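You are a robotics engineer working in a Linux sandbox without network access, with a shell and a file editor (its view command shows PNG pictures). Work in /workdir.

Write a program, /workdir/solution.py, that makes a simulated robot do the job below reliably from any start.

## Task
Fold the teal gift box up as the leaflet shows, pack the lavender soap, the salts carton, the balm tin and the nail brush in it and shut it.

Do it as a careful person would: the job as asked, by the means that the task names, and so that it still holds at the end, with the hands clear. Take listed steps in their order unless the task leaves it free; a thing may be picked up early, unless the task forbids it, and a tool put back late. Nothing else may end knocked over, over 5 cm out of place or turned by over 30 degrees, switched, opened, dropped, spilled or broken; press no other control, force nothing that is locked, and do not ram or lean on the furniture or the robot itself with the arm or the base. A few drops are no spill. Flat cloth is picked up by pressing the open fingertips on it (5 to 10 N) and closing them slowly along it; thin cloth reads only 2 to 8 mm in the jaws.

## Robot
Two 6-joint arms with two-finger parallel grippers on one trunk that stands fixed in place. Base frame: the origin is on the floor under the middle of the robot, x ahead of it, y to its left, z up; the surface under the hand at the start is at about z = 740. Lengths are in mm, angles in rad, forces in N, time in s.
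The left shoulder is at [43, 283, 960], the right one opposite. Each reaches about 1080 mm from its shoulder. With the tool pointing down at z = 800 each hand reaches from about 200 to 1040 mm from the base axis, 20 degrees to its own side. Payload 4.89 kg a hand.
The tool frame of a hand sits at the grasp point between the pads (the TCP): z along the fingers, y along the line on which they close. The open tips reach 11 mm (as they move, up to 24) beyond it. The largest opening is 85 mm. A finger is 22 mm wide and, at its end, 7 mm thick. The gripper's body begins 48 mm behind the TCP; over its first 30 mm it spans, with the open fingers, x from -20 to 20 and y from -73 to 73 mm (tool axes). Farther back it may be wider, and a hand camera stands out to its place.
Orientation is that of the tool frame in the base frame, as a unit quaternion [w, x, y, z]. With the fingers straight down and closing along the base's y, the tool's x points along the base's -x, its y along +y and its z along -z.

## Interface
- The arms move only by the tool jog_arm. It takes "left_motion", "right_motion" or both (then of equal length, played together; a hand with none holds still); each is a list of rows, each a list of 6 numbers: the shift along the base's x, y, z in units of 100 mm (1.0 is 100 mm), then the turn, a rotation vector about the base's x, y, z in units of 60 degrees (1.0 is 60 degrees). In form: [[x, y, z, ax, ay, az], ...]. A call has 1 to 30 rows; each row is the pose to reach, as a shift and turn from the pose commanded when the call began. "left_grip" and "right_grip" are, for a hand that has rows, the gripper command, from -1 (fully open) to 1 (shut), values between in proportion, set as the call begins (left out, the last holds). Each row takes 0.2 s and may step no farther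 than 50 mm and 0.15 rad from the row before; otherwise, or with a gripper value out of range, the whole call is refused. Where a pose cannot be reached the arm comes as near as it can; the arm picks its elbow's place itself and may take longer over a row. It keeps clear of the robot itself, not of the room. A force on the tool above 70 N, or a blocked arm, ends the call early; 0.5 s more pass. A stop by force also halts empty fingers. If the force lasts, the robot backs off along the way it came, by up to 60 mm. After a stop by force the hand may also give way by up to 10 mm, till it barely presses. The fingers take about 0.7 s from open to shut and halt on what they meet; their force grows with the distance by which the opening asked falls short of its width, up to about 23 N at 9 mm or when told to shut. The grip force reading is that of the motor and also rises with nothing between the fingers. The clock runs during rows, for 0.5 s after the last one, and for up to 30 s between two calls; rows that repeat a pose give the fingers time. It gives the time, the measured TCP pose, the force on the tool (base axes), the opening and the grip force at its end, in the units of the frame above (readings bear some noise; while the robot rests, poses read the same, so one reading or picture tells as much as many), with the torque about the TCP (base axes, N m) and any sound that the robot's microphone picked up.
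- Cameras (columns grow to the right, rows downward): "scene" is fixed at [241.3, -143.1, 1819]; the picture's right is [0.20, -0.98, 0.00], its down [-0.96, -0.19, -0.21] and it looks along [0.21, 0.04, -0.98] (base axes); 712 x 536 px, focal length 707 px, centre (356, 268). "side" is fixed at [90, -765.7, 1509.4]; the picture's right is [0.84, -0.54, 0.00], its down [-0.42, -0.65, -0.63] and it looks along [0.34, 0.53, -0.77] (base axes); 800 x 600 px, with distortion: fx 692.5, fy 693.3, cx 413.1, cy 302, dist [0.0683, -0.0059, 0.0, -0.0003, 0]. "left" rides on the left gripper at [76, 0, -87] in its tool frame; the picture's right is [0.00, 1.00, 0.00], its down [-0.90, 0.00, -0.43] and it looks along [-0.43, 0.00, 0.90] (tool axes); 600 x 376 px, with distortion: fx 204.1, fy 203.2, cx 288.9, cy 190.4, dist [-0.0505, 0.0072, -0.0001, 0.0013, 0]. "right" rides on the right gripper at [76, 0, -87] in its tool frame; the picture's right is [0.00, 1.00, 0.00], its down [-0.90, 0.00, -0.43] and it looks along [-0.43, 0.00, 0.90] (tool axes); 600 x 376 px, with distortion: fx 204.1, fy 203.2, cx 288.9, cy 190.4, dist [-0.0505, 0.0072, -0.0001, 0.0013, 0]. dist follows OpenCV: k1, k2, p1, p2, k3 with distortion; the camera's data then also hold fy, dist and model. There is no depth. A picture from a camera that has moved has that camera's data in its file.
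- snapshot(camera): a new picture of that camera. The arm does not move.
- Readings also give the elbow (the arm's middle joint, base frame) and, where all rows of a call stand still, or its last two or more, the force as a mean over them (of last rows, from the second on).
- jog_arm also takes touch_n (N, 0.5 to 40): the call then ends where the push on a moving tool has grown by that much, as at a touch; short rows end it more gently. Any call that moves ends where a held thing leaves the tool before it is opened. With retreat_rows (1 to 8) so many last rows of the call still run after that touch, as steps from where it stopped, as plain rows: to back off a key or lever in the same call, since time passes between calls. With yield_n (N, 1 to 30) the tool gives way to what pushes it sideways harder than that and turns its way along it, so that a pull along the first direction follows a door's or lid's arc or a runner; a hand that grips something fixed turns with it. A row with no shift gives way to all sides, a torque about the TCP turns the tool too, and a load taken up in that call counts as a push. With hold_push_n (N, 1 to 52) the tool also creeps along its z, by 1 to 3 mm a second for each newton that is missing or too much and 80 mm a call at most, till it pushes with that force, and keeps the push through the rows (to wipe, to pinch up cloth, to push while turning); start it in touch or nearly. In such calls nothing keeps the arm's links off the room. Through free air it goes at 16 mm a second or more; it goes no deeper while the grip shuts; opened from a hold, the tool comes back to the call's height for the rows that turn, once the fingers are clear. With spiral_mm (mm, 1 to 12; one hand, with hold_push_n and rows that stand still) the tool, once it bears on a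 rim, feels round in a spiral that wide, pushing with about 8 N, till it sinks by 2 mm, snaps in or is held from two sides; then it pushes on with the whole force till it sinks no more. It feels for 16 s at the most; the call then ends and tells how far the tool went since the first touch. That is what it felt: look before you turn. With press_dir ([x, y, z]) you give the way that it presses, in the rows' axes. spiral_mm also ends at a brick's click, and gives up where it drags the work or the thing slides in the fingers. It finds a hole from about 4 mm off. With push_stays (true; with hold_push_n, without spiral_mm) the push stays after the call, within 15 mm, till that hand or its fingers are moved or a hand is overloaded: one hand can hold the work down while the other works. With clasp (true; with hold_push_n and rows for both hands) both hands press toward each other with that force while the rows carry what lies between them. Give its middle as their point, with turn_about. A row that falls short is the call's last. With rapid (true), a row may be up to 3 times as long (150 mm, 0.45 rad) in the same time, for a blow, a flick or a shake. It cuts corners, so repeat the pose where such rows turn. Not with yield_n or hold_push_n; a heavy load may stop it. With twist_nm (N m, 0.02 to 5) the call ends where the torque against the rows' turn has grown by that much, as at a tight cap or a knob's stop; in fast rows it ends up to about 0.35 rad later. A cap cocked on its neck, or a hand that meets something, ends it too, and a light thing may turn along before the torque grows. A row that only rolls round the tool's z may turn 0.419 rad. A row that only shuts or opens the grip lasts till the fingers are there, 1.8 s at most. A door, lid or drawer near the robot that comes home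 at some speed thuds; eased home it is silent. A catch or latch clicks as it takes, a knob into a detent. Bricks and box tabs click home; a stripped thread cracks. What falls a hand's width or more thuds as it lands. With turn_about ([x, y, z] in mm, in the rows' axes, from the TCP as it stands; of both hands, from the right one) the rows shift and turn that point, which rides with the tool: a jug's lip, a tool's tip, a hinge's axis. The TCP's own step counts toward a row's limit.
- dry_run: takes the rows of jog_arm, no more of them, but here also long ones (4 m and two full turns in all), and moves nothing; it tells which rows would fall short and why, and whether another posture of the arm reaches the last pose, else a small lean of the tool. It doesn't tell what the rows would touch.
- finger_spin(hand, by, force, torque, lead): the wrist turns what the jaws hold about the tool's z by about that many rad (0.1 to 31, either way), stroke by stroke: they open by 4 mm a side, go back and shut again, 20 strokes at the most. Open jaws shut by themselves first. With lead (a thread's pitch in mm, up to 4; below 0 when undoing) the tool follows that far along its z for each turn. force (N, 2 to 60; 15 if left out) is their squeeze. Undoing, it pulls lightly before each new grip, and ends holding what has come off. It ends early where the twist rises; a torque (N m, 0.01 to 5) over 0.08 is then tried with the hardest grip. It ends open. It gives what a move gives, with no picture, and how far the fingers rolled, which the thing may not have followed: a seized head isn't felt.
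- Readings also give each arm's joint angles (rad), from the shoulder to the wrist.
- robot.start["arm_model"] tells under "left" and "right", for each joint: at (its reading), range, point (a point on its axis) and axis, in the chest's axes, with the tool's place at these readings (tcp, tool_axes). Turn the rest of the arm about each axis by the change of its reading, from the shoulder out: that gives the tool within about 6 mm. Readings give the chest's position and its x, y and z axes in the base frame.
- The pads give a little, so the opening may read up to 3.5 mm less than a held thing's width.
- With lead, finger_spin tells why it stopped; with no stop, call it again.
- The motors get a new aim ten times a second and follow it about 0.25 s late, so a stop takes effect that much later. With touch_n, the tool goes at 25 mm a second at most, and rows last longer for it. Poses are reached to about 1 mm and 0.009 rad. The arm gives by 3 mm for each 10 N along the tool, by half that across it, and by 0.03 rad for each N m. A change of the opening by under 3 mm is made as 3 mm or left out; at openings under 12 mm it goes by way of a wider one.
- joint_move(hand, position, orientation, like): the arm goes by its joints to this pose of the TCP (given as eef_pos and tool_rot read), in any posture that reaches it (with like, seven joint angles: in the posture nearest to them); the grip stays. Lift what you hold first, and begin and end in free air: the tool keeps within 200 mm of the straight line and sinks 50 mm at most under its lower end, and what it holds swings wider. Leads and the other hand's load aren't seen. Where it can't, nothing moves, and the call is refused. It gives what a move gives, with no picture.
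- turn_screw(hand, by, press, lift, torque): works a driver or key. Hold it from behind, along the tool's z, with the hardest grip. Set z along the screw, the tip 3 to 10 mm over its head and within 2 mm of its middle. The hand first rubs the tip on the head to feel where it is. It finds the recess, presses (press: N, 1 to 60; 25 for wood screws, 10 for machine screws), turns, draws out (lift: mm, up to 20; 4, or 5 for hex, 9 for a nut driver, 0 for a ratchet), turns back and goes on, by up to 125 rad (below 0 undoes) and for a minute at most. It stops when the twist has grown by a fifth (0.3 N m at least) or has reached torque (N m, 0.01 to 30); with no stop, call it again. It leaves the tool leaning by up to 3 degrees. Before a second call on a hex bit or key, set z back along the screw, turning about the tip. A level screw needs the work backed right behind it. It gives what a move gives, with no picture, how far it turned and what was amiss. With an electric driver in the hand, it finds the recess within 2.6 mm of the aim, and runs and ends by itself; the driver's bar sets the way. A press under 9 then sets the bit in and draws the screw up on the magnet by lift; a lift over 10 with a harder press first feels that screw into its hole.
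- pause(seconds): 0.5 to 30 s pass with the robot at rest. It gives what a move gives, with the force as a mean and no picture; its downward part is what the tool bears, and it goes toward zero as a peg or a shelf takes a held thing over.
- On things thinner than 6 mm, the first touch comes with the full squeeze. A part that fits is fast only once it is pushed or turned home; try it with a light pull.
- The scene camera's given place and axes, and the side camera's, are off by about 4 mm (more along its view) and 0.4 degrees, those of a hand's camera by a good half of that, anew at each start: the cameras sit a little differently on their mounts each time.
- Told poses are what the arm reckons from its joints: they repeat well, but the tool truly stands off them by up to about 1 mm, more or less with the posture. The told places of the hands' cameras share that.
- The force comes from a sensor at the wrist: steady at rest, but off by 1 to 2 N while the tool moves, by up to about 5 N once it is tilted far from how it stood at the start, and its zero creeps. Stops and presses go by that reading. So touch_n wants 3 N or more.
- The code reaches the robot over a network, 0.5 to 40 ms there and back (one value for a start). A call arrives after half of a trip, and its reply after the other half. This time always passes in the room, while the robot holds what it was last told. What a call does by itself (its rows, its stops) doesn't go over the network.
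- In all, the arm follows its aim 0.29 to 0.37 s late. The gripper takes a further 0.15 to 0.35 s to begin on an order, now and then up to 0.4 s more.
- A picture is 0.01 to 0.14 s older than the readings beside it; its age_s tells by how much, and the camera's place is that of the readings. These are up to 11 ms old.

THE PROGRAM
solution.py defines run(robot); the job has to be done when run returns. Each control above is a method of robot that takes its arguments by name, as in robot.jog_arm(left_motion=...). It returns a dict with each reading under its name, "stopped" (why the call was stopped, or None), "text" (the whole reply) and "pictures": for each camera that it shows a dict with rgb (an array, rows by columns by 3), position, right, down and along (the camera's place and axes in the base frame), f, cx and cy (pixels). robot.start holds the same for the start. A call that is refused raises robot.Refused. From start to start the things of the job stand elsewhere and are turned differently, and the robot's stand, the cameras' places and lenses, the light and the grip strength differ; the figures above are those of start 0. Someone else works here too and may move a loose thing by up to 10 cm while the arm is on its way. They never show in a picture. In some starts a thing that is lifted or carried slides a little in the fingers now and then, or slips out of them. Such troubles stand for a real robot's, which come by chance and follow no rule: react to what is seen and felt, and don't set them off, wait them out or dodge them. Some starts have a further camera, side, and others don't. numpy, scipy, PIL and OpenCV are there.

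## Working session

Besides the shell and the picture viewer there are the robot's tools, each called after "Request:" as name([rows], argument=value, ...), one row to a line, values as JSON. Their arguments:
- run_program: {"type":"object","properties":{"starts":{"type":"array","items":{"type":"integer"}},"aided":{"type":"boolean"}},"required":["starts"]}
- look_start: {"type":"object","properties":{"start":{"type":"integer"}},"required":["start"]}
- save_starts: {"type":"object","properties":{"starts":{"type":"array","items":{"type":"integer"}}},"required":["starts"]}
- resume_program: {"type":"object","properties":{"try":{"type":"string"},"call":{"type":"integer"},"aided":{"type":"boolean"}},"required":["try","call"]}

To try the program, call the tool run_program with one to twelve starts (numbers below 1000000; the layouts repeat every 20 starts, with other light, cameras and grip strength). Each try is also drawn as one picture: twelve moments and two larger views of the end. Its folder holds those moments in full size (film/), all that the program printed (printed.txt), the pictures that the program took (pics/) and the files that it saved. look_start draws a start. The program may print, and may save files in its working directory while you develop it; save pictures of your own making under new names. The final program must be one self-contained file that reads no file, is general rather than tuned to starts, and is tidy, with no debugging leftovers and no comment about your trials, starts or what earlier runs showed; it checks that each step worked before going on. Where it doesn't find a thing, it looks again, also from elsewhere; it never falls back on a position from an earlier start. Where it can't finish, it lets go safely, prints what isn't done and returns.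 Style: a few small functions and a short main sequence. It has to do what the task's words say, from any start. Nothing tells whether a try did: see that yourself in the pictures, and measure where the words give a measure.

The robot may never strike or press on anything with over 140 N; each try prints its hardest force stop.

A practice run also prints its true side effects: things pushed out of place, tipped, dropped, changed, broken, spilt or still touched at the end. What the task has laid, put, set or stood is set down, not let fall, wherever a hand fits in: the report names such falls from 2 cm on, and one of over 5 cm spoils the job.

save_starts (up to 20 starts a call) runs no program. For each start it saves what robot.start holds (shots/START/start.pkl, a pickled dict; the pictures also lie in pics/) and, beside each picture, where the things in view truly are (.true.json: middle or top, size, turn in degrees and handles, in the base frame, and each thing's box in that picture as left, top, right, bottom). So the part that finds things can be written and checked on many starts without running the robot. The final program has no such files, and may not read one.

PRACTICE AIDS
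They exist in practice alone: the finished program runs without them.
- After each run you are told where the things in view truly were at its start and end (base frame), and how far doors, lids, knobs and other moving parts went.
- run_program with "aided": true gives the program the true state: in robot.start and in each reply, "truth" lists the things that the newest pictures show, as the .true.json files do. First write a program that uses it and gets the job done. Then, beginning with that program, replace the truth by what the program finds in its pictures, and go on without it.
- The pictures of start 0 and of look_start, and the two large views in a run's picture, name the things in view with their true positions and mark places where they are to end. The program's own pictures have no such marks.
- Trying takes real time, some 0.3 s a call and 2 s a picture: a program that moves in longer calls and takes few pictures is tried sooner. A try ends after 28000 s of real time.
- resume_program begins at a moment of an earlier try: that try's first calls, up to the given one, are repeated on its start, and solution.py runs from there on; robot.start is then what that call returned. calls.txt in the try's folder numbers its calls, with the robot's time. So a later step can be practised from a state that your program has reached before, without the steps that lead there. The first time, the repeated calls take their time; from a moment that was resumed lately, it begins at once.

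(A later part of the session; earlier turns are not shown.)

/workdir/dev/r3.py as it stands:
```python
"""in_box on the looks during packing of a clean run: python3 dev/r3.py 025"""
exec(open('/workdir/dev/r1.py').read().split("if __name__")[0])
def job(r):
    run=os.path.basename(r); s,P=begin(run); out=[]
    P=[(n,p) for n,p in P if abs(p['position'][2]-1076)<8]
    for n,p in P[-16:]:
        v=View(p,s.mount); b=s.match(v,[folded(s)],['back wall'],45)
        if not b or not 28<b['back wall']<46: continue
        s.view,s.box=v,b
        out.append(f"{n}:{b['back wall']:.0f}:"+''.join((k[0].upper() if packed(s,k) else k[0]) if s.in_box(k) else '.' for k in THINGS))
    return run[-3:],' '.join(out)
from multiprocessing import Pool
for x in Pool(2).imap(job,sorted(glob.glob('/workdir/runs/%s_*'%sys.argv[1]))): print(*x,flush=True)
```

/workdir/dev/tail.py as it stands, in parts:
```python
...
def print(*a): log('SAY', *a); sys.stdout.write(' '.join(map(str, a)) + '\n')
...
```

View /workdir/runs/032_start115/film.png

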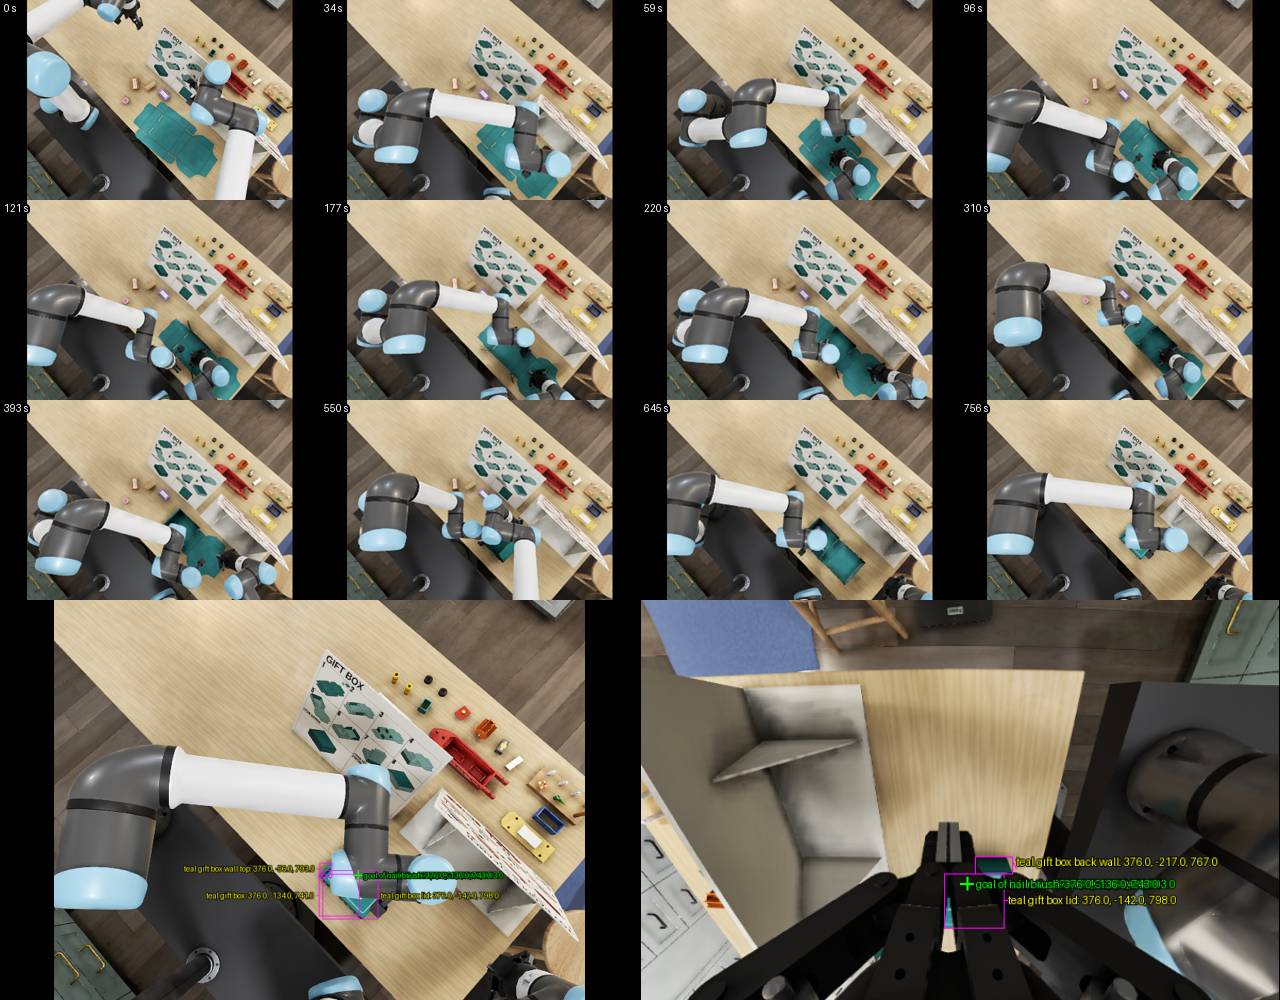

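View /workdir/runs/032_start122/film.png

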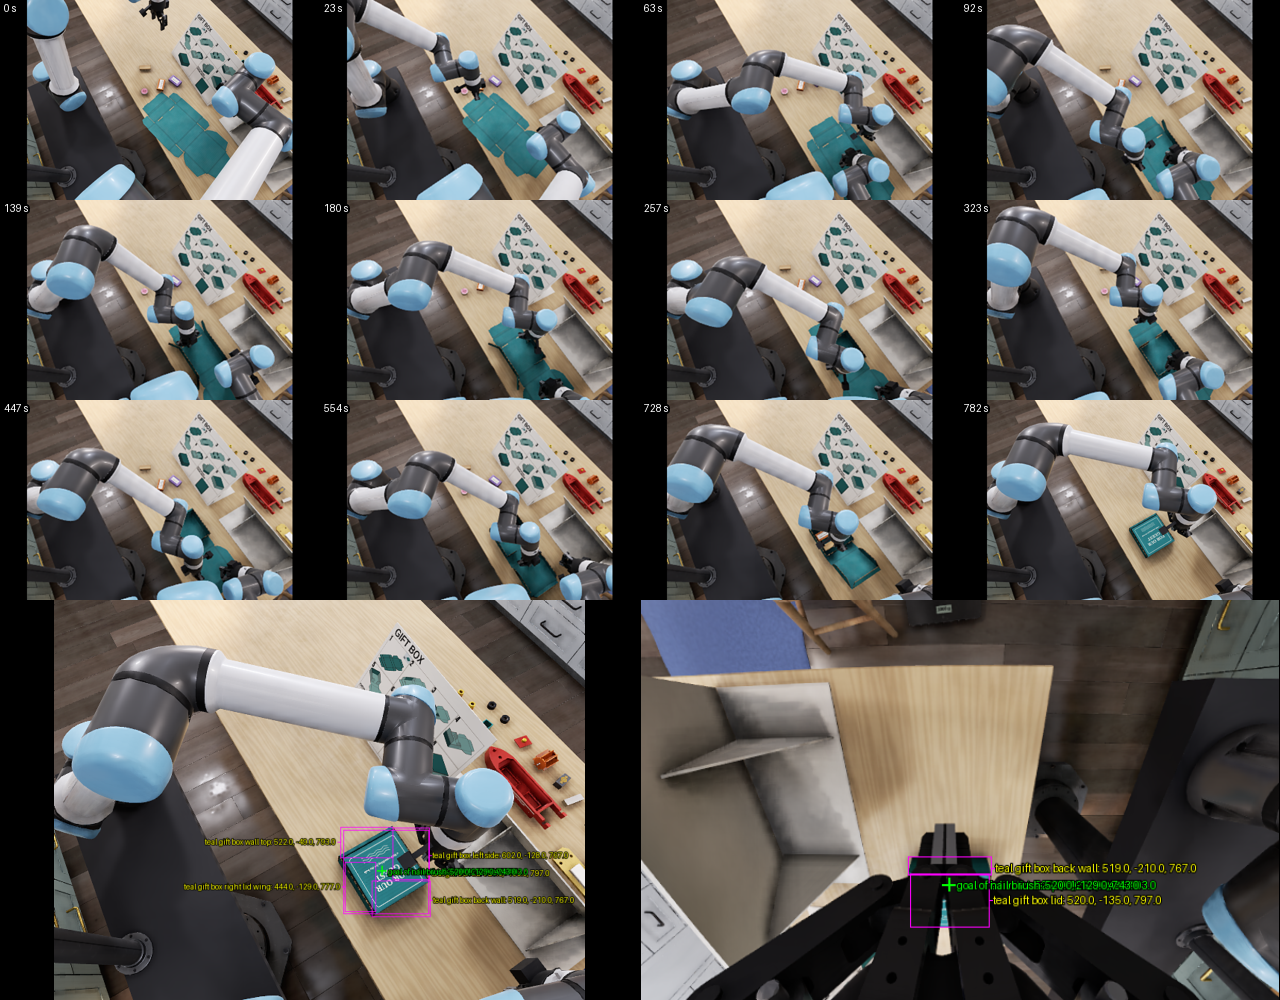

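```bash
cd /workdir; export OMP_NUM_THREADS=1; timeout 500 python3 dev/r3.py 032
```

```text
112 307:34:.... 324:34:L... 339:34:LS.. 354:34:LSB. 367:34:LSB. 382:34:LSBN
113 300:35:.... 315:35:L... 329:36:LS.. 344:36:LSB. 359:36:LSBN
114 294:35:.... 314:35:L... 329:35:LS.. 344:35:LSB. 363:35:LSBN
115 310:37:.... 327:37:L... 341:37:L... 356:37:LS.. 370:37:LSB. 385:37:LSBN
116 300:34:.... 317:34:.... 336:34:L... 351:34:LS.. 366:34:LSB. 381:34:LSBN
117 297:36:.... 311:35:.... 323:35:.... 338:35:L... 353:36:LS.. 368:35:LSB. 381:35:LSB. 396:35:LSBN
118 290:34:.... 305:34:L... 322:34:LS.. 339:34:LSB. 354:34:LSBN
119 294:37:.... 309:37:L... 328:37:LS.. 343:37:LSB. 362:37:LSBN
120 288:35:.... 303:35:L... 318:35:LS.. 333:35:LSB. 348:35:LSBN
121 301:37:.... 316:37:L... 335:37:LS.. 349:36:LSB. 368:36:LSBN
122 310:35:.... 327:35:L... 342:35:LS.. 357:35:LSB. 376:35:LSBN
123 282:36:.... 297:36:L... 314:36:LS.. 333:36:LSB. 348:36:LSBN
```

```bash
cd /workdir; ls runs/032_start112/pics | tail -8; ls runs/032_start122/film; ls runs/032_start122/pics | tail -4; python3 - <<'E'
from PIL import Image
import glob
a=Image.open(sorted(glob.glob('runs/032_start112/pics/382*left*.png'))[0])
f=sorted(glob.glob('runs/032_start122/film/*'))
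print(f)
b=Image.open([x for x in f if x.endswith('.png') or x.endswith('.jpg')][-1]); print(b.size)
W=Image.new('RGB',(1500,760))
W.paste(a.crop((150,80,450,376)).resize((750,740),Image.LANCZOS),(0,0))
w,h=b.size
W.paste(b.crop((int(w*.48),int(h*.5),int(w*.78),int(h*.9))).resize((750,750),Image.LANCZOS),(750,0))
W.save('v/chk.png')
E
```

```text
369_left.json
369_left.png
372_left.json
372_left.png
382_left.json
382_left.png
401_left.json
401_left.png
00_0s.png
01_23s.png
02_63s.png
03_92s.png
04_139s.png
05_180s.png
06_257s.png
07_323s.png
08_447s.png
09_554s.png
10_728s.png
11_782s.png
376_left.json
376_left.png
395_left.json
395_left.png
['runs/032_start122/film/00_0s.png', 'runs/032_start122/film/01_23s.png', 'runs/032_start122/film/02_63s.png', 'runs/032_start122/film/03_92s.png', 'runs/032_start122/film/04_139s.png', 'runs/032_start122/film/05_180s.png', 'runs/032_start122/film/06_257s.png', 'runs/032_start122/film/07_323s.png', 'runs/032_start122/film/08_447s.png', 'runs/032_start122/film/09_554s.png', 'runs/032_start122/film/10_728s.png', 'runs/032_start122/film/11_782s.png']
(640, 400)
```

```bash
cd /workdir; cat src/g_fold.py; cat dev/x3.py; cat dev/x6.py; cat dev/tail.py
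```

```text
# ---------------------------------------------------------------- folding

def press(arms, box, hand, pose, newtons, towards=(0, 0), **other):
    """Sets a fingertip on the card at this pose and presses. The other hand goes to its given pose on the way."""
    def at(up):
        return pose + [0, 0, up, 0, 0, 0, 0]

    arms.go(**{hand: at(75)}, **other)
    arms.go(**{hand: at(5)})
    wanted = arms.force(hand) + box.along(-towards[0], -towards[1], newtons)
    arms.go(3.5, **{hand: at(-newtons / 3)})
    for _ in range(3):
        missing = wanted - arms.force(hand)
        if np.abs(missing).max() < max(2.5, newtons / 10):
            return
        arms.go(**{hand: arms.shifted(hand, -np.clip(missing, -15, 15) / [2.8, 2.8, 3.2])})
    if missing[2] > newtons / 2:
        raise Trouble("the finger found nothing to press on")


def hold(arms, box, hand, x, y, newtons, towards=(0, 0), lean_x=0, **other):
    """Holds the flat card down at (x, y), leaning away from the other hand."""
    side, lean_y = (90, 20) if hand == "left" else (270, -20)
    press(arms, box, hand, box.pose(x, y, 6.5, side, lean_x, lean_y), newtons, towards, **other)


def slide(scene, x, y):
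    """Slides the open box under a fingertip of each hand until it lies square at (x, y)."""
    arms = scene.arms

    def tips(boxes, z):
        left = 20 if scene.box["front wall"] > 2 else 150
        return {"left": [box.pose(0, left, z, 150, 0, 8) for box in boxes],
                "right": [box.pose(20, -230, z + 1.5, 240, 10, 0) for box in boxes]}

    for _ in range(4):
        box = scene.box
        if abs(box.x - x) < 8 and abs(box.y - y) < 12 and abs(box.yaw) < 5:
            return
        way = [Box(*place, box.angles) for place in np.linspace((box.x, box.y, box.yaw), (x, y, 0), 7)]
        arms.go(**tips([box], 80))
        arms.go(**tips([box], 13))
        arms.go(5, **tips([box], -1))
        arms.go(12, **tips(way[1:], -1))
        scene.look({"x": x, "y": y, "yaw": 0})
    raise Trouble("the box did not slide into place")


class Flap:
    """The paths of a fingertip round a panel that is to be turned up from the table."""

    def __init__(self, arms, box, name, hand, place, length, side, lean=(0, 0)):
        self.arms, self.box, self.hand = arms, box, hand
        self.place, self.way = np.array(place), np.array(PANELS[name][2])
        self.length, self.side, self.lean = length, side, np.array(lean)
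        self.half = 11  # half the fingertip's thickness along the panel

    def at(self, out, z, lean=0, opening=0):
        """The fingertip's inner face `out` from the crease."""
        place = self.place + self.way * (out + self.half + opening / 2)
        return self.box.pose(*place, z, self.side, *(self.lean * lean), opening)

    def edge(self, angle, inset, below, lean=0, opening=0):
        """The fingertip at the free edge of the panel at this angle."""
        radius = self.length - inset
        return self.at(radius * cos(angle) + 1.5 * sin(angle), radius * sin(angle) - below, lean, opening)

    def face(self, angle):
        """The fingertip on the outer face of the panel at this angle."""
        radius = self.length - 11
        return self.at(radius * cos(angle) + 1.5 * sin(angle), 3.5 + radius * sin(angle) - 1.5 * cos(angle), 1)

    def go(self, poses, step=40):
        self.arms.go(step, **{self.hand: poses})

    def prise(self, newtons, angle, below, bend=0):
        """Pushes on the free edge and lifts it by friction, then lets it drop. Tells whether it came along."""
        def load():
            return (self.arms.force(self.hand) - unloaded) @ self.box.along(*self.way)

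        self.go(self.at(self.length + 7, 8))
        unloaded, inset = self.arms.force(self.hand), newtons / 2.4 if below > 0 else 2
        self.go([self.at(self.length + 7, -below), self.edge(0, inset, below)], 5)
        for _ in range(4):
            missing = newtons - load()
            if abs(missing) < 1.8:
                break
            inset = min(inset + missing / 2.5, 22)
            self.go([self.edge(0, inset, below)] * 2, 5)
        angles = np.linspace(0, angle, int(angle * self.length / 160))[1:]
        way = [self.edge(a, inset + bend * a / angle, max(below - 0.5, 0)) for a in angles]
        self.go(way + way[-1:] * 3)
        came = load() > 1.2
        self.go([self.edge(angle * share, -8, 0) for share in (1, 0.7, 0.4)], 15)
        return came


# The hand, its place on the crease, the panel's length, the camera's side and the lean; how far to bend the panel;
# the holding finger's x, y and lean. The lid's flap is left a little short of upright: that locks the shut lid.
FLAPS = {
    "far side": (("left", (81.5, 28), 51.1, 180, (0, 18)), 165, (0, -15, 0)),
    "near side": (("left", (-81.5, 28), 51.1, 0, (0, 18)), 165, (0, -15, 0)),
    "near wing": (("left", (-77, -195), 42.5, 0, (0, 18)), 165, (35, -240, 8)),
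    "lid flap": (("right", (10, -285.5), 42.5, 270, (5, -15)), 147, (0, -190, 0)),
    "far wing": (("right", (77, -225), 42.5, 180, (0, -18)), 165, (0, -165, 0)),
}


def other(hand):
    return HANDS[1 - HANDS.index(hand)]


def fold_flap(scene, name):
    """Prises a panel off the table and bends it so far over that it springs back to upright."""
    arms, box = scene.arms, scene.box
    spec, bend, (x, y, lean_x) = FLAPS[name]
    flap = Flap(arms, box, name, *spec)
    hold(arms, box, other(flap.hand), x, y, 46, 9 * flap.way, lean_x, **{flap.hand: flap.at(flap.length + 7, 80, 0.5)})
    flap.go(flap.at(flap.length + 7, 80))
    for newtons in (18, 18, 21, 15):
        if flap.prise(newtons, 33, 3):
            break
    flap.go(flap.at(flap.length + 6, 1.5), 15)
    flap.go([flap.edge(a, 4, 8) for a in (14, 20, 26, 32, 39, 46)]
            + [flap.edge(a, 3, 9, (a - 46) / 34) for a in (56, 68, 80)], 10)
    flap.go([flap.face(a) for a in np.linspace(90, bend, 8)], 10)
    arms.wait(5)
    flap.go([flap.face(a) for a in np.linspace(bend, 90, 5)] + [flap.at(25, z, 1) for z in (flap.length - 9, 80)], 20)


EARS = {  # the hand that turns it; the holding finger's x, y and lean
    "far back ear": ("right", (-30, 60, 0)),
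    "far front ear": ("left", (0, -160, 0)),
    "near front ear": ("left", (45, -215, 10)),
    "near back ear": ("left", (45, -215, 10)),
}


def fold_ear(scene, name):
    """Pinches an ear and turns it in about its upright crease."""
    arms, box = scene.arms, scene.box
    hand, (x, y, lean_x) = EARS[name]
    sx, sy = 1 if "far" in name else -1, 1 if "front" in name else -1

    def at(angle, z=36, opening=0):
        place = sx * (81.5 - 40 * sin(angle)), sy * (78.3 + 40 * cos(angle))
        return box.pose(*place, z, 180 - sx * sy * (90 - angle), 0, 0, opening)

    start, opening = (-10, 60) if box[name] < 20 else (50, 84)
    hold(arms, box, other(hand), x, y, 24, lean_x=lean_x, **{hand: at(start, 80, opening)})
    arms.go(15, **{hand: at(start, 36, opening)})
    arms.go(**{hand: [at(start + 10)] * 6})
    arms.check_grip(hand, 1.5, 10)
    arms.go(**{hand: [at(a) for a in np.linspace(start + 10, 154, 22)[1:]]})
    arms.check_grip(hand, 1.5, 7)
    arms.wait(5)
    arms.go(**{hand: [at(a) for a in np.linspace(154, 90, 10)[1:]]})
    arms.go(**{hand: [at(90, 36, 26)] * 4 + [at(90, 80, 26)]})


def lift_front(scene, name):
    """Lifts the front wall in two goes: the first curls its edge off the table, the second gets under that."""
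    arms, box = scene.arms, scene.box
    flap = Flap(arms, box, name, "left", (0, 81.5), 107.5, 90)
    hold(arms, box, "right", 0, -38, 32, (0, 3), left=flap.at(80, 80))
    flap.go([flap.at(80, 12), flap.at(120, 12)], 15)  # nudges aside whatever lies close to the edge
    flap.prise(12, 30, 3, 3.5)
    flap.prise(10, 60, -1, 1.5)


def stand_front(flap):
    """Stands the lifted front wall up with one finger and wraps the inner wall over the ears."""
    flap.go(flap.at(115, 26, opening=56), 20)
    if flap.box["front wall"] < 45:
        flap.go([flap.edge(a, 3, 13, opening=56) for a in (24, 29, 35, 42, 50, 58, 66, 74, 82, 90)], 10)
    else:
        flap.go([flap.at(out, z, opening=56) for out, z in ((50, 26), (3, 40), (3, 91))], 10)
    flap.go([flap.at(1.5 * cos(a) - 44 * sin(a), 52.8 + 44 * cos(a) + 1.5 * sin(a), opening=56)
             for a in range(10, 91, 10)], 6)
    for a, r in ((0, 38), (20, 40), (40, 42), (57, 44)):
        y, z = 102.9 - r * cos(a) - 1.5 * sin(a), 52.8 - r * sin(a) + 1.5 * cos(a)
        flap.go(flap.box.pose(0, y, z, 180, opening=56), 6)


def gather_front(flap):
    """Does so for a front wall that is curled from a first go: one finger outside it, one on the inner wall."""
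    def at(angle, up=40):
        y, z = 81.5 + up * cos(angle) - 20 * sin(angle), 1.5 + up * sin(angle) + 20 * cos(angle)
        return flap.box.pose(0, y, z, 180, 0, 90 - angle, 44)

    start = max(flap.box["front wall"] - 25, 35)
    flap.go([at(start, 100), at(start, 70)])
    flap.go([at(a) for a in np.linspace(start, 90, 8)] + [flap.box.pose(0, 67, 26, 180, opening=44)], 6)


def lock_front(scene, name):
    """Folds the front wall up, pinches the inner wall to it and presses its tabs home."""
    arms, box = scene.arms, scene.box
    flap = Flap(arms, box, "front wall", "left", (0, 81.5), 107.5, 180)
    flap.half = 7

    def astride(y, z, opening):
        return box.pose(0, y, z, 180, 0, 0, opening)

    hold(arms, box, "right", 0, -38, 28, (0, 3), left=flap.at(122, 100, opening=56))
    (gather_front if box["wall top"] + box["inner wall"] > 70 else stand_front)(flap)
    flap.go([astride(78.2, 12, 42)] * 4, 4)
    for outward in (0, 2, 4, 4):
        flap.go([astride(78.2 + outward, 10.5, 0)] * 6, 4)
        if arms.width("left") < 12.5:
            break
        flap.go([astride(78.2, 10, 36)] * 4, 4)
    arms.check_grip("left", 7.5, 12.5)
    arms.wait(4)
    flap.go([astride(78.2, 12, 24)] * 4 + [astride(78.2, 75, 24)])
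    flap.go([astride(77, 75, 0)] * 4 + [astride(77, 60, 0)])
    for z in (51, 47, 44):
        flap.go(astride(77, z, 0), 2)
        if arms.clicks >= 2:
            break
    flap.go(astride(77, 90, 0))
    if not arms.clicks:
        raise Trouble("its tabs did not click home")


def raise_back(scene, name):
    """Takes the lid by its far wing and stands the back wall up. It springs half way back."""
    arms, box = scene.arms, scene.box

    def at(angle, opening=0, up=20):
        y, z = -81.5 - 140 * cos(angle) + up * sin(angle), 1.5 + 140 * sin(angle) + up * cos(angle)
        return box.pose(75, y, z, 90, -5, angle - 48, opening)

    start = box[name]
    hold(arms, box, "left", -35, 25, 25, lean_x=-8, right=box.pose(75, -260, 110 + 2 * start, 180, 0, -30))
    arms.go(right=[at(start, 50, 70), at(start, 50)])
    arms.go(right=[at(start)] * 6)
    arms.check_grip("right", 1.5, 8)
    arms.go(right=[at(a) for a in np.linspace(start, 90, 24)[1:]])
    arms.wait(5)
    arms.go(right=[at(a) for a in np.linspace(90, 60, 8)[1:]])
    arms.go(right=[at(60, 20)] * 5 + [at(60, 20, 65)])
    arms.go(right=arms.raised("right", 240))

# experiment: a forced failure of the first shut, or the tin stood on its rim
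_go2, _run2, _ftg = Arms.go, run, find_to_grip
def go(self, step=40, touch=None, jolts=3, **paths):
    if G['mode'] == 1 and touch == 7 and not G.get('forced'):
        G['forced'] = 1; raise Trouble('forced')
    return _go2(self, step, touch, jolts, **paths)
Arms.go = go
def find_to_grip(scene, name):
    r = _ftg(scene, name)
    if G['mode'] == 2 and name == 'balm tin' and not G.get('forced'):
        G['forced'] = 1; x, y, _ = r; a = scene.arms; b = scene.box
        def at(z, o, side=180): return [x, y, TABLE + z, side, *slant(x, y, side), o]
        a.go(left=[at(110, 61), at(45, 61)], step=25); a.go(left=at(7, 61), touch=6); a.go(left=[at(7, 35)] * 6)
        a.go(25, left=[at(50, 35), b.pose(0, 215, 50, 90, 0, 0, 35), b.pose(0, 215, 9, 90, 0, 0, 35)])
        a.go(left=[b.pose(0, 215, 9, 90, 0, 0, 55)] * 5 + [b.pose(0, 215, 50, 90, 0, 0, 55), b.pose(0, 215, 50, 90, 0, 38, 55)])
        a.go(10, left=[b.pose(0, 213, 9, 90, 0, 38, 55)]); a.go(left=[b.pose(0, 213, 9, 90, 0, 38, 35)] * 6)
        a.go(15, left=[b.pose(0, 213, 50, 90, 0, 38, 35), b.pose(0, 213, 50, 90, 0, -10, 35), b.pose(0, 213, 50, 90, 0, -42, 35)])
        a.go(left=b.pose(0, 213, 17, 90, 0, -42, 35), touch=4)
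        a.go(left=[a.shifted('left', [0, 0, 0], 22)] * 6 + [a.shifted('left', [0, -30, 40], 22), a.shifted('left', [0, -30, 100], 22)])
        raise Trouble('forced')
    return r
def run(robot):
    G['mode'] = int(robot.start['left_eef_pos'][0] * 10) % 3; log('MODE', G['mode'])
    if 'MOCK' in globals(): G['mode'] = 2
    _run2(robot)
    if 'MOCK' in globals(): return
    sp = Spy(robot); o = 'WATCH'
    for dt in (0.5, 30):
        sp.pause(seconds=dt); sp.snapshot(camera='left'); t = true_box()
        o += " | " + ' '.join(f"{SH[n]}={t[n]:.1f}" for n in ('back wall', 'lid', 'lid flap') if TN[n] in FRESH)
    log(o)

# resume entry: the inner wall of try 029_start219
def run(robot):
    try:
        arms = Arms(Spy(robot)); scene = G['scene'] = Scene.__new__(Scene)
        scene.arms, scene.edge, scene.mount = arms, 261, np.array([-1.2035, 1.5969, -0.7634, 0.0094, 0.1635, 0.0919])
        S = steps(scene.edge); A = dict.fromkeys(PANELS, 0.0)
        for st in S[:7]: A.update(st[3])
        scene.box = Box(435, -230, 0, A)
        scene.look(S[7][3]); do(scene, *S[7]); print('done')
    except Trouble as e: print('gave up', e)
    finally: pickle.dump(DATA, open('data.pkl', 'wb'))


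# ================= DEBUG TAIL (not part of the final program) =================
import sys, time, pickle
np.set_printoptions(precision=1, suppress=True, linewidth=200)
LOG = open('log.txt', 'a')
def log(*a):
    LOG.write(' '.join(map(str, a)) + '\n'); LOG.flush()
TRUTH = {}; FRESH = []; SHOWN = {}; DATA = []; G = {}
TN = {n: 'teal gift box ' + n.replace('far ', 'left ').replace('near ', 'right ').replace(' wing', ' lid wing') for n in PANELS}
SH = {n: {'back wall': 'bw', 'front wall': 'fw', 'wall top': 'top', 'inner wall': 'iw', 'lid': 'lid', 'lid flap': 'flap', 'far wing': 'Fwg', 'near wing': 'Nwg'}.get(n) or n[0].upper() + ''.join(w[0] for w in n.split()[1:]) for n in PANELS}
class Spy:
    def __init__(s, robot):
        s._r = robot; s.start = robot.start; s.n = 0; s.Refused = robot.Refused; s.note(robot.start)
    def note(s, rep):
        for t in rep.get('truth') or []: TRUTH[t['name']] = t
        FRESH[:] = [t['name'] for t in rep.get('truth') or []]
        ex = [l[:130] for l in rep.get('text', '').split('\n') if l and not l.startswith(('left_', 'right_', 'left joints', 'right joints', 'chest', 'clock', 'stops so', 'taken'))]
        if ex and s.n: log('   !#%d' % s.n, ex)
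        return rep
    def __getattr__(s, name):
        def call(**kw):
            s.n += 1
            return s.note(getattr(s._r, name)(**kw))
        return call
def true_box():
    t = TRUTH.get('teal gift box')
    return t and Box(*t['centre'][:2], t['yaw'] % 360 - 180, {n: TRUTH.get(TN[n], {}).get('now', 0) for n in PANELS})
_go = Arms.go
def go(self, step=40, touch=None, jolts=3, **paths):
    try: return _go(self, step, touch, jolts, **paths)
    finally:
        f = sys._getframe(1)
        while f.f_code.co_name in ('go', 'sweep'): f = f.f_back
        box = getattr(G.get('scene'), 'box', None)
        if box and f.f_code.co_name not in ('snap', 'over'):
            o = f"  [{f.f_code.co_name}:{f.f_lineno}] #{self.robot.n}"
            for h in HANDS:
                if h in paths or self.height(h) < 62:
                    r = Rotation.from_quat(np.roll(self.reading[h + '_tool_rot'], -1)); p = self.reading[h + '_eef_pos'] + r.apply([0, 0, reach(self.width(h))])
                    F = turn(0, 0, -box.yaw).apply(self.force(h)).round() + 0
                    o += f" {h[0]}:" + ("%.0f,%.0f,%.0f " % (*box.inward(*p[:2]) + .01, p[2] - TABLE) if h in paths else '') + "F%.0f,%.0f,%.0f" % tuple(F)
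                    if self.width(h) > .5 and h in paths: o += f" w{self.width(h):.0f}"
            t = true_box()
            if t and 'MOCK' not in globals():
                d = box.inward(t.x, t.y); a = t.yaw - box.yaw
                if np.abs(d).max() > 2 or abs(a) > 1.2: o += f" box({d[0]:.0f},{d[1]:.0f},{a:.0f})"
                for n in PANELS:
                    if TN[n] in FRESH and abs(t[n] - SHOWN.get(n, 0)) >= 1.5: o += f" {SH[n]}={t[n]:.0f}"; SHOWN[n] = t[n]
            log(o)
Arms.go = go
_init, _match, _snap, _find, _inbox, _fit, _do = Scene.__init__, Scene.match, Scene.snap, Scene.find, Scene.in_box, fit, do
def init(self, arms):
    G['scene'] = self; _init(self, arms); t = true_box()
    log('EDGE', round(self.edge), 'mount', self.mount, 'box', np.array([self.box.x, self.box.y, self.box.yaw]), t and np.array([t.x, t.y, t.yaw]))
def fit(*a):
    r = _fit(*a); G['share'] = r[2]; return r
def match(self, view, guesses, panels, far):
    b = _match(self, view, guesses, panels, far); t = true_box(); box = guesses[0]
    DATA.append(dict(kind='match', n=self.arms.robot.n, picture=view.picture, mount=self.mount, box=(box.x, box.y, box.yaw, box.angles), panels=panels, truth=t and (t.x, t.y, t.yaw, t.angles), things={n: TRUTH.get(n) for n in THINGS}))
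    o = f"LOOK #{self.arms.robot.n} t={self.arms.reading['clock']} share {G['share']:.2f} far {far}"
    if b:
        o += " at %.0f,%.0f,%.0f" % (b.x - self.edge, b.y, b.yaw)
        if t: o += " err %.1f,%.1f,%.1f" % (b.x - t.x, b.y - t.y, b.yaw - t.yaw)
        for n in PANELS:
            if n in panels or t and TN[n] in FRESH and abs(b[n] - t[n]) > 6: o += f" {SH[n]}={b[n]:.0f}" + (f"/{t[n]:.0f}" + '?' * (TN[n] not in FRESH) if t else '')
    log(o); return b
def seen(kind, f):
    def wrapped(self, name, *a):
        r = f(self, name, *a); t = TRUTH.get(name)
        log(kind, name, r and np.array([*self.box.inward(*r[:2]), r[2] % 180]), 'err', r and t and np.array([r[0] - t['centre'][0], r[1] - t['centre'][1], (r[2] - t['yaw'] + 90) % 180 - 90]), t and ('true', self.box.inward(*t['centre'][:2]), t['centre'][2] - TABLE, t['tilt']))
        return r
    return wrapped
def do(scene, action, name, *a):
    log('STEP', name, f"#{scene.arms.robot.n}"); _do(scene, action, name, *a)
def print(*a): log('SAY', *a); sys.stdout.write(' '.join(map(str, a)) + '\n')
Scene.__init__, Scene.match, Scene.find, Scene.in_box = init, match, seen('FIND', _find), seen('INBOX', _inbox)
if 'MOCK' in globals(): exec(open('/workdir/dev/mocktail.py').read())
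_run = run
def run(robot):
    try: _run(Spy(robot))
    finally: pickle.dump(DATA, open('data.pkl', 'wb'))
```

View /workdir/v/chk.png

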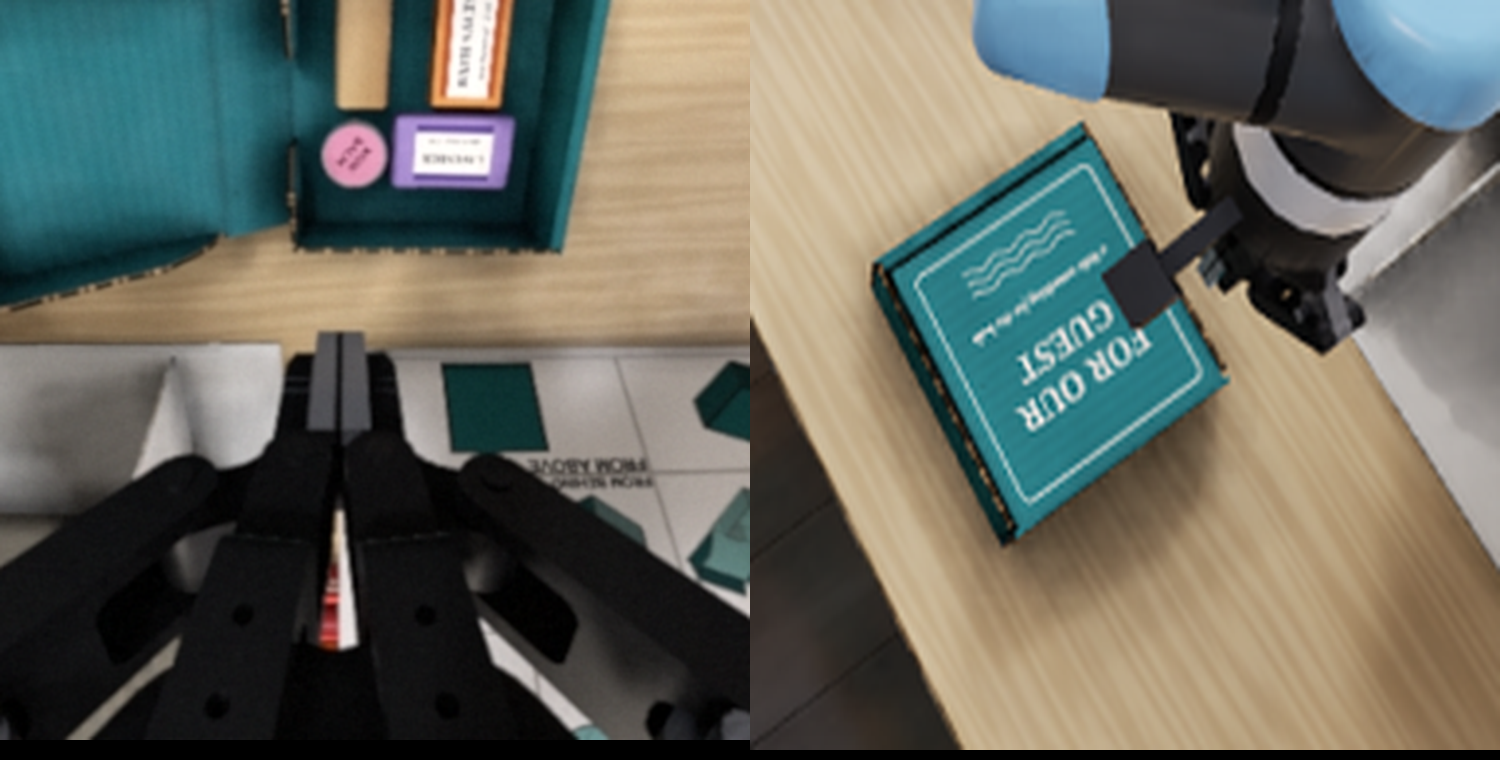

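```bash
cd /workdir; cat src/a_base.py src/b_model.py src/e_move.py src/f_look.py
```

```text
"""Folds the teal gift box, packs the four things in it and shuts it.

Lengths are in mm, angles in degrees, forces in N. The box's own frame lies on the table under the middle of
its bottom: +x points away from the robot ("far"), +y to the front wall, -y to the lid.
"""
import re
from contextlib import suppress
from itertools import product

import cv2
import numpy as np
from scipy.ndimage import binary_erosion, binary_fill_holes, map_coordinates
from scipy.optimize import least_squares
from scipy.spatial.transform import Rotation

TABLE = 740.0
HANDS = ("left", "right")


class Trouble(Exception):
    """A step did not work."""


def sin(degrees):
    return np.sin(np.radians(degrees))


def cos(degrees):
    return np.cos(np.radians(degrees))


def turn(x, y, z):
    return Rotation.from_rotvec(np.radians([x, y, z]))


# ---------------------------------------------------------------- the box

def blank():
    """The panels as they lie flat. Name: (parent, a point on the crease, the way out from it, the outline)."""
    def whole(*half):
        return [*half, *[(-x, y) for x, y in half[::-1]]]

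    def dotted(corners):
        sides = zip(corners, np.roll(corners, -1, 0))
        return np.concatenate([np.linspace(a, b, int(np.linalg.norm(b - a) / 7) + 1, endpoint=False) for a, b in sides])

    panels = {
        "bottom": (None, (0, 0), (0, 1), whole((81.5, -81.5), (81.5, 81.5))),
        "front wall": ("bottom", (0, 81.5), (0, 1), whole((82, 81.5), (82, 132.8))),
        "wall top": ("front wall", (0, 132.8), (0, 1), whole((80, 132.8), (80, 139.4))),
        "inner wall": ("wall top", (0, 139.4), (0, 1),
                       whole((79, 139.4), (76, 189), (60, 189), (58, 192), (32, 192), (30, 189))),
        "back wall": ("bottom", (0, -81.5), (0, -1), whole((82, -81.5), (82, -132.7))),
        "lid": ("back wall", (0, -132.7), (0, -1), whole((77, -132.7), (77, -285.5))),
        "lid flap": ("lid", (0, -285.5), (0, -1), whole((72, -285.5), (60, -328))),
    }
    side = [(81.5, -78.3), (132.6, -78.3), (132.6, 78.3), (81.5, 78.3)]
    ear = [(85, 78.3), (131, 78.3), (131, 116), (121, 137), (85, 137)]
    wing = [(77, -138), (87, -141.7), (96, -147.7), (105, -157.7), (113, -170), (119.5, -183), (119.5, -262),
            (77, -278.5)]
    for where, sx in (("far", 1), ("near", -1)):
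        panels[where + " side"] = ("bottom", (81.5 * sx, 0), (sx, 0), np.multiply(side, (sx, 1)))
        panels[where + " wing"] = ("lid", (77 * sx, 0), (sx, 0), np.multiply(wing, (sx, 1)))
        for end, sy in (("front", 1), ("back", -1)):
            panels[f"{where} {end} ear"] = (where + " side", (0, 78.3 * sy), (0, sy), np.multiply(ear, (sx, sy)))
    return {name: (*panel[:3], dotted(panel[3])) for name, panel in panels.items()}


PANELS = blank()

THINGS = {  # length, width and height; its place in the box: x, y and heading
    "lavender soap": ((72, 44, 21), (30, 17, 90)),
    "salts carton": ((70, 40, 20), (-33, 22, 180)),
    "balm tin": ((41, 41, 19), (31, -45, 90)),
    "nail brush": ((70, 30, 21), (-32, -39, 180)),
}


class Box:
    """Where the box lies on the table, and how far each panel is turned up."""

    def __init__(self, x, y, yaw, angles):
        self.x, self.y, self.yaw, self.angles = x, y, yaw, angles

    def but(self, changes):
        """A copy with other values for some of x, y, yaw and the angles."""
        angles = {name: changes.get(name, angle) for name, angle in self.angles.items()}
        return Box(*(changes.get(name, self[name]) for name in ("x", "y", "yaw")), angles)

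    def __getitem__(self, name):
        return self.angles[name] if name in self.angles else getattr(self, name)

    def along(self, x, y, z=0):
        """A vector of the box's frame in the base's axes."""
        return turn(0, 0, self.yaw).apply([x, y, z])

    def inward(self, x, y):
        """A place on the table in the box's frame."""
        return turn(0, 0, -self.yaw).apply([x - self.x, y - self.y, 0])[:2]

    def pose(self, x, y, z, side, lean_x=0, lean_y=0, opening=0):
        """A hand's pose (see tcp_of), given in the box's frame."""
        return np.array([*(self.along(x, y, z) + [self.x, self.y, TABLE]), side + self.yaw,
                         *self.along(lean_x, lean_y)[:2], opening])

    def faces(self, eye):
        """The outline of each panel's face that is turned to the eye, in the base frame."""
        placed = {None: (turn(0, 0, self.yaw).as_matrix(), np.array([self.x, self.y, TABLE + 1.5]))}
        for name, (parent, crease, way, outline) in PANELS.items():
            (rot, at), crease = placed[parent], np.array([*crease, 0])
            turned = rot @ turn(*np.multiply((way[1], -way[0], 0), self.angles[name])).as_matrix()
            rot, at = placed[name] = turned, at + (rot - turned) @ crease
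            yield outline @ rot.T[:2] + at + rot[:, 2] * 1.5 * np.sign(rot[:, 2] @ (eye - at))


# ---------------------------------------------------------------- moving

def reach(opening):
    """How far the fingertips stand beyond the TCP at this opening."""
    return np.sqrt(57.15 ** 2 - (opening / 2 - 4.9) ** 2) - 32.3


def tcp_of(pose):
    """A pose is the fingertips' x, y and z, the side that the camera is on, the lean to +x and +y, the opening."""
    x, y, z, side, lean_x, lean_y, opening = pose
    rot = turn(-lean_y, lean_x, 0) * turn(0, 0, side - 180) * turn(0, 180, 0)
    return np.array([x, y, z]) - rot.apply([0, 0, reach(opening)]), rot


class Arms:
    """Moves the hands through lists of poses and keeps the last readings."""

    def __init__(self, robot):
        self.robot, self.reading = robot, robot.start
        self.aim, self.pose = {}, {}
        self.clicks, self.carrying = 0, False
        for hand in HANDS:
            self.resync(hand, 180, self.width(hand))

    def width(self, hand):
        return self.reading[hand + "_width"]

    def force(self, hand):
        return np.array(self.reading[hand + "_wrist_force"], float)

    def height(self, hand):
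        return self.pose[hand][2] - TABLE

    def check_grip(self, hand, least, most):
        if not least < self.width(hand) < most:
            raise Trouble(f"the fingers shut to {self.width(hand):.0f} mm")

    def resync(self, hand, side, opening):
        """Takes the measured pose as the commanded one."""
        at = np.array(self.reading[hand + "_eef_pos"])
        rot = Rotation.from_quat(np.roll(self.reading[hand + "_tool_rot"], -1))
        up = -rot.apply([0, 0, 1])
        lean = np.degrees(up[:2] / np.sinc(np.arccos(min(up[2], 1)) / np.pi))
        camera = (turn(-lean[1], lean[0], 0).inv() * rot).apply([1, 0, 0])
        side += (np.degrees(np.arctan2(camera[1], camera[0])) - side + 180) % 360 - 180
        self.aim[hand], self.pose[hand] = (at, rot), np.array([*(at - up * reach(opening)), side, *lean, opening])

    def rows(self, paths, step):
        """Cuts the paths of one or both hands into the same number of rows."""
        rows = {hand: [self.pose[hand]] for hand in paths}
        for i in range(max(map(len, paths.values()))):
            legs = {hand: (rows[hand][-1], path[min(i, len(path) - 1)]) for hand, path in paths.items()}
            count = max(max(np.linalg.norm((b - a)[:3]) / step, np.linalg.norm((b - a)[3:6]) / 7.8, 1)
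                        + (np.linalg.norm((b - a)[:3]) > 25) * abs(b - a)[6] / 100 for a, b in legs.values())
            for hand, (a, b) in legs.items():
                rows[hand] += list(np.linspace(a, b, int(np.ceil(count)) + 1)[1:])
        return {hand: poses[1:] for hand, poses in rows.items()}

    def jog(self, rows, opening, touch):
        """One call of jog_arm. Returns why it ended early, if it did."""
        call = {"touch_n": touch} if touch else {}
        for hand, poses in rows.items():
            at, rot = self.aim[hand]
            tcps = [tcp_of(pose) for pose in poses]
            call[hand + "_motion"] = [[*((p - at) / 100), *((r * rot.inv()).as_rotvec() * 3 / np.pi)] for p, r in tcps]
            call[hand + "_grip"] = max(-1.0, 1 - 2 * opening[hand] / 85)
        self.take(self.robot.jog_arm(**call))
        for hand, poses in rows.items():
            self.aim[hand], self.pose[hand] = tcp_of(poses[-1]), poses[-1]
        return self.reading["stopped"] or ("out of reach" if "out of reach" in self.reading["text"] else None)

    def go(self, step=40, touch=None, jolts=3, **paths):
        """Moves along the given poses, `step` mm a row. Returns True if a touch of `touch` N ended the move."""
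        rows = self.rows({hand: np.atleast_2d(path) for hand, path in paths.items()}, step)
        opening = {hand: poses[-1][6] for hand, poses in rows.items()}
        for first in range(0, min(map(len, rows.values())), 30):
            stop = self.jog({hand: poses[first:first + 30] for hand, poses in rows.items()}, opening, touch)
            if not stop:
                continue
            meant = dict(self.pose)
            for hand in HANDS:
                self.resync(hand, meant[hand][3], meant[hand][6])
            touched = "as much as was asked" in stop
            # Card that snaps down jolts the hand that holds it, and card that springs free counts as a lost thing.
            jolt = re.search(r"limit at 7[0-5] N", stop) or "left the tool" in stop and not self.carrying
            if not (touched or jolt and jolts):
                raise Trouble(stop)
            for hand in HANDS:
                if hand not in rows and np.linalg.norm((meant[hand] - self.pose[hand])[:3]) > 2:
                    self.go(3.5, None, jolts - 1, **{hand: meant[hand]})
            row = re.search(r"row (\d+)", stop)
            done = first + (int(row.group(1)) - 1 if row else 0)
            rest = {hand: poses[min(done, len(poses) - 1):] for hand, poses in rows.items()}
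            return touched or self.go(step, touch, jolts - 1, **rest)
        return False

    def take(self, reading):
        self.reading = reading
        self.clicks += sum(line.count("click") for line in reading["text"].split("\n") if line.startswith("heard"))

    def wait(self, seconds):
        self.take(self.robot.pause(seconds=seconds))

    def shifted(self, hand, shift, opening=0):
        """The hand's commanded pose, shifted along the base's axes and opened further."""
        return self.pose[hand] + np.r_[shift, 0, 0, 0, opening]

    def raised(self, hand, height):
        """The hand's commanded pose, at least this high over the table."""
        return self.shifted(hand, [0, 0, max(0, height - self.height(hand))])

    def let_go(self):
        """Sets down what is carried, and takes the hands off the card: the one that holds it down last."""
        carried, self.carrying = self.carrying, False
        for hand in sorted(HANDS, key=lambda hand: self.force(hand)[2]):
            if self.width(hand) > self.pose[hand][6] + 1.5:
                if carried:
                    self.go(touch=4, **{hand: self.shifted(hand, [0, 0, 7 - self.height(hand)])})
                self.go(**{hand: [self.shifted(hand, [0, 0, 0], 18)] * 5})
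            self.go(15, **{hand: self.raised(hand, 110)})


# ---------------------------------------------------------------- looking

LOOKOUT = 225  # the fingertips' height for a look at the whole box
OVER_LID = 265  # and a height that clears the lid, however it stands
POSE_DOUBTS = {"x": 30, "y": 30, "yaw": 10}


def slant(x, y, side):
    """The left hand's lean over (x, y): close to its shoulder the wrist has to stand farther out than the fingers."""
    return -25.0 * (np.hypot(x - 60, y - 420) < 305) * np.array([cos(side), sin(side)])


class Scene:
    """What the left hand's camera has shown: the table's edge, the box, and how the camera sits on its mount."""

    def __init__(self, arms):
        self.arms, self.mount, self.box = arms, np.zeros(6), None
        arms.go(**{hand: arms.raised(hand, 335) for hand in HANDS})  # over the leaflets
        arms.go(left=[380, 30, TABLE + 335, 180, 0, 0, 0], right=[420, -520, TABLE + 335, 270, 0, 0, 0])
        wide = self.snap(380, 30, 260)
        self.edge = table_edge(wide)
        flat = Box(self.edge + 160, -100, 0, dict.fromkeys(PANELS, 0.0))
        box = self.search([flat], (), wide)
        views = [self.over(box, 180), self.over(box, 0)]
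        self.box, self.mount, _ = fit(views, box, POSE_DOUBTS, self.mount)
        self.view = views[0]
        for view in (wide, *views):
            view.remount(self.mount)
        self.edge = table_edge(wide)

    def snap(self, x, y, height, side=180):
        """A picture taken with the shut fingers pointing at (x, y)."""
        lean = slant(x, y, side)
        pose = [*((x, y) + height * sin(lean)), TABLE + height, side, *lean, 0]
        self.arms.go(left=[self.arms.raised("left", height), pose, pose])
        return View(self.arms.robot.snapshot(camera="left")["pictures"]["left"], self.mount)

    def over(self, box, side=180):
        """A picture of the box from above, with the right hand out of the way."""
        arms, x, y = self.arms, box.x - 41 * cos(side), box.y - 50
        arms.go(left=[arms.raised("left", LOOKOUT), [x, y + 60, TABLE + LOOKOUT, arms.pose["left"][3], 0, 0, 0]],
                right=[arms.raised("right", OVER_LID), [max(box.x, 420), y - 270, TABLE + OVER_LID, 270, 0, 0, 0]])
        return self.snap(x, y, LOOKOUT, side)

    def match(self, view, guesses, panels, far):
        """The box as the picture shows it, up to `far` mm from a guess and with these panels moved; or None."""
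        def merit(box):
            return view.overlap(box) - 2 * sum(abs(box[name] - guesses[0][name]) for name in panels)

        shifts, turns = np.linspace(-far, far, 31), np.linspace(-far, far, 21) / 6
        moves = [("y", shifts), ("x", shifts), ("yaw", turns)]
        bends = [(name, np.arange(-30, 31, 5)) for name in panels]
        orders = (moves + bends, bends + moves)
        box = max((scan(view, guess, order * 2) for guess in guesses for order in orders), key=merit)
        box, _, share = fit([view], box, {**POSE_DOUBTS, **dict.fromkeys(panels, 10)})
        return box if share > 0.6 else None

    def search(self, guesses, panels, view):
        """Looks for the box in this picture, then from other places over the table."""
        for y in (None, -110, -240, 30):
            view = view if y is None else self.snap(min(self.edge + 230, 500), y, 260)
            found = self.match(view, guesses, panels, 45) or self.match(view, guesses, panels, 200)
            if found:
                self.view = view
                return found
        raise Trouble("the box was not seen")

    def look(self, expected):
        """Finds the box anew after a step: as expected, as it was before, or with the panels sprung back."""
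        hoped, panels = self.box.but(expected), [name for name in expected if name in PANELS]
        sprung = hoped.but({name: 0.6 * hoped[name] for name in panels})
        side = 0 if "near" in "".join(panels) else 180  # from across the box, or upright panels show only their edge
        self.box = self.search([hoped, self.box, sprung] if panels else [hoped], panels, self.over(hoped, side))

    def in_box(self, name):
        """Where the last picture shows this thing in the box, or None."""
        seen = by_colour(self.view, name, self.box.x, self.box.y, 55)
        return seen if seen and np.abs(self.box.inward(*seen[:2])).max() < 80 else None

    def find(self, name, spot):
        """Where `spot` sees a thing on the table, or None: looks from on high, then from right above it."""
        for y, x in product((130, 300, 0, 430), (self.edge + 100, self.edge + 210)):
            seen = spot(self.snap(x + 76, y, 260), name, x + 30, y, 150)
            if seen and self.edge < seen[0] < self.edge + 400:
                seen = spot(self.snap(seen[0] + 30, seen[1], 130), name, *seen[:2], 45)
                if seen:
                    return seen
        return None
```

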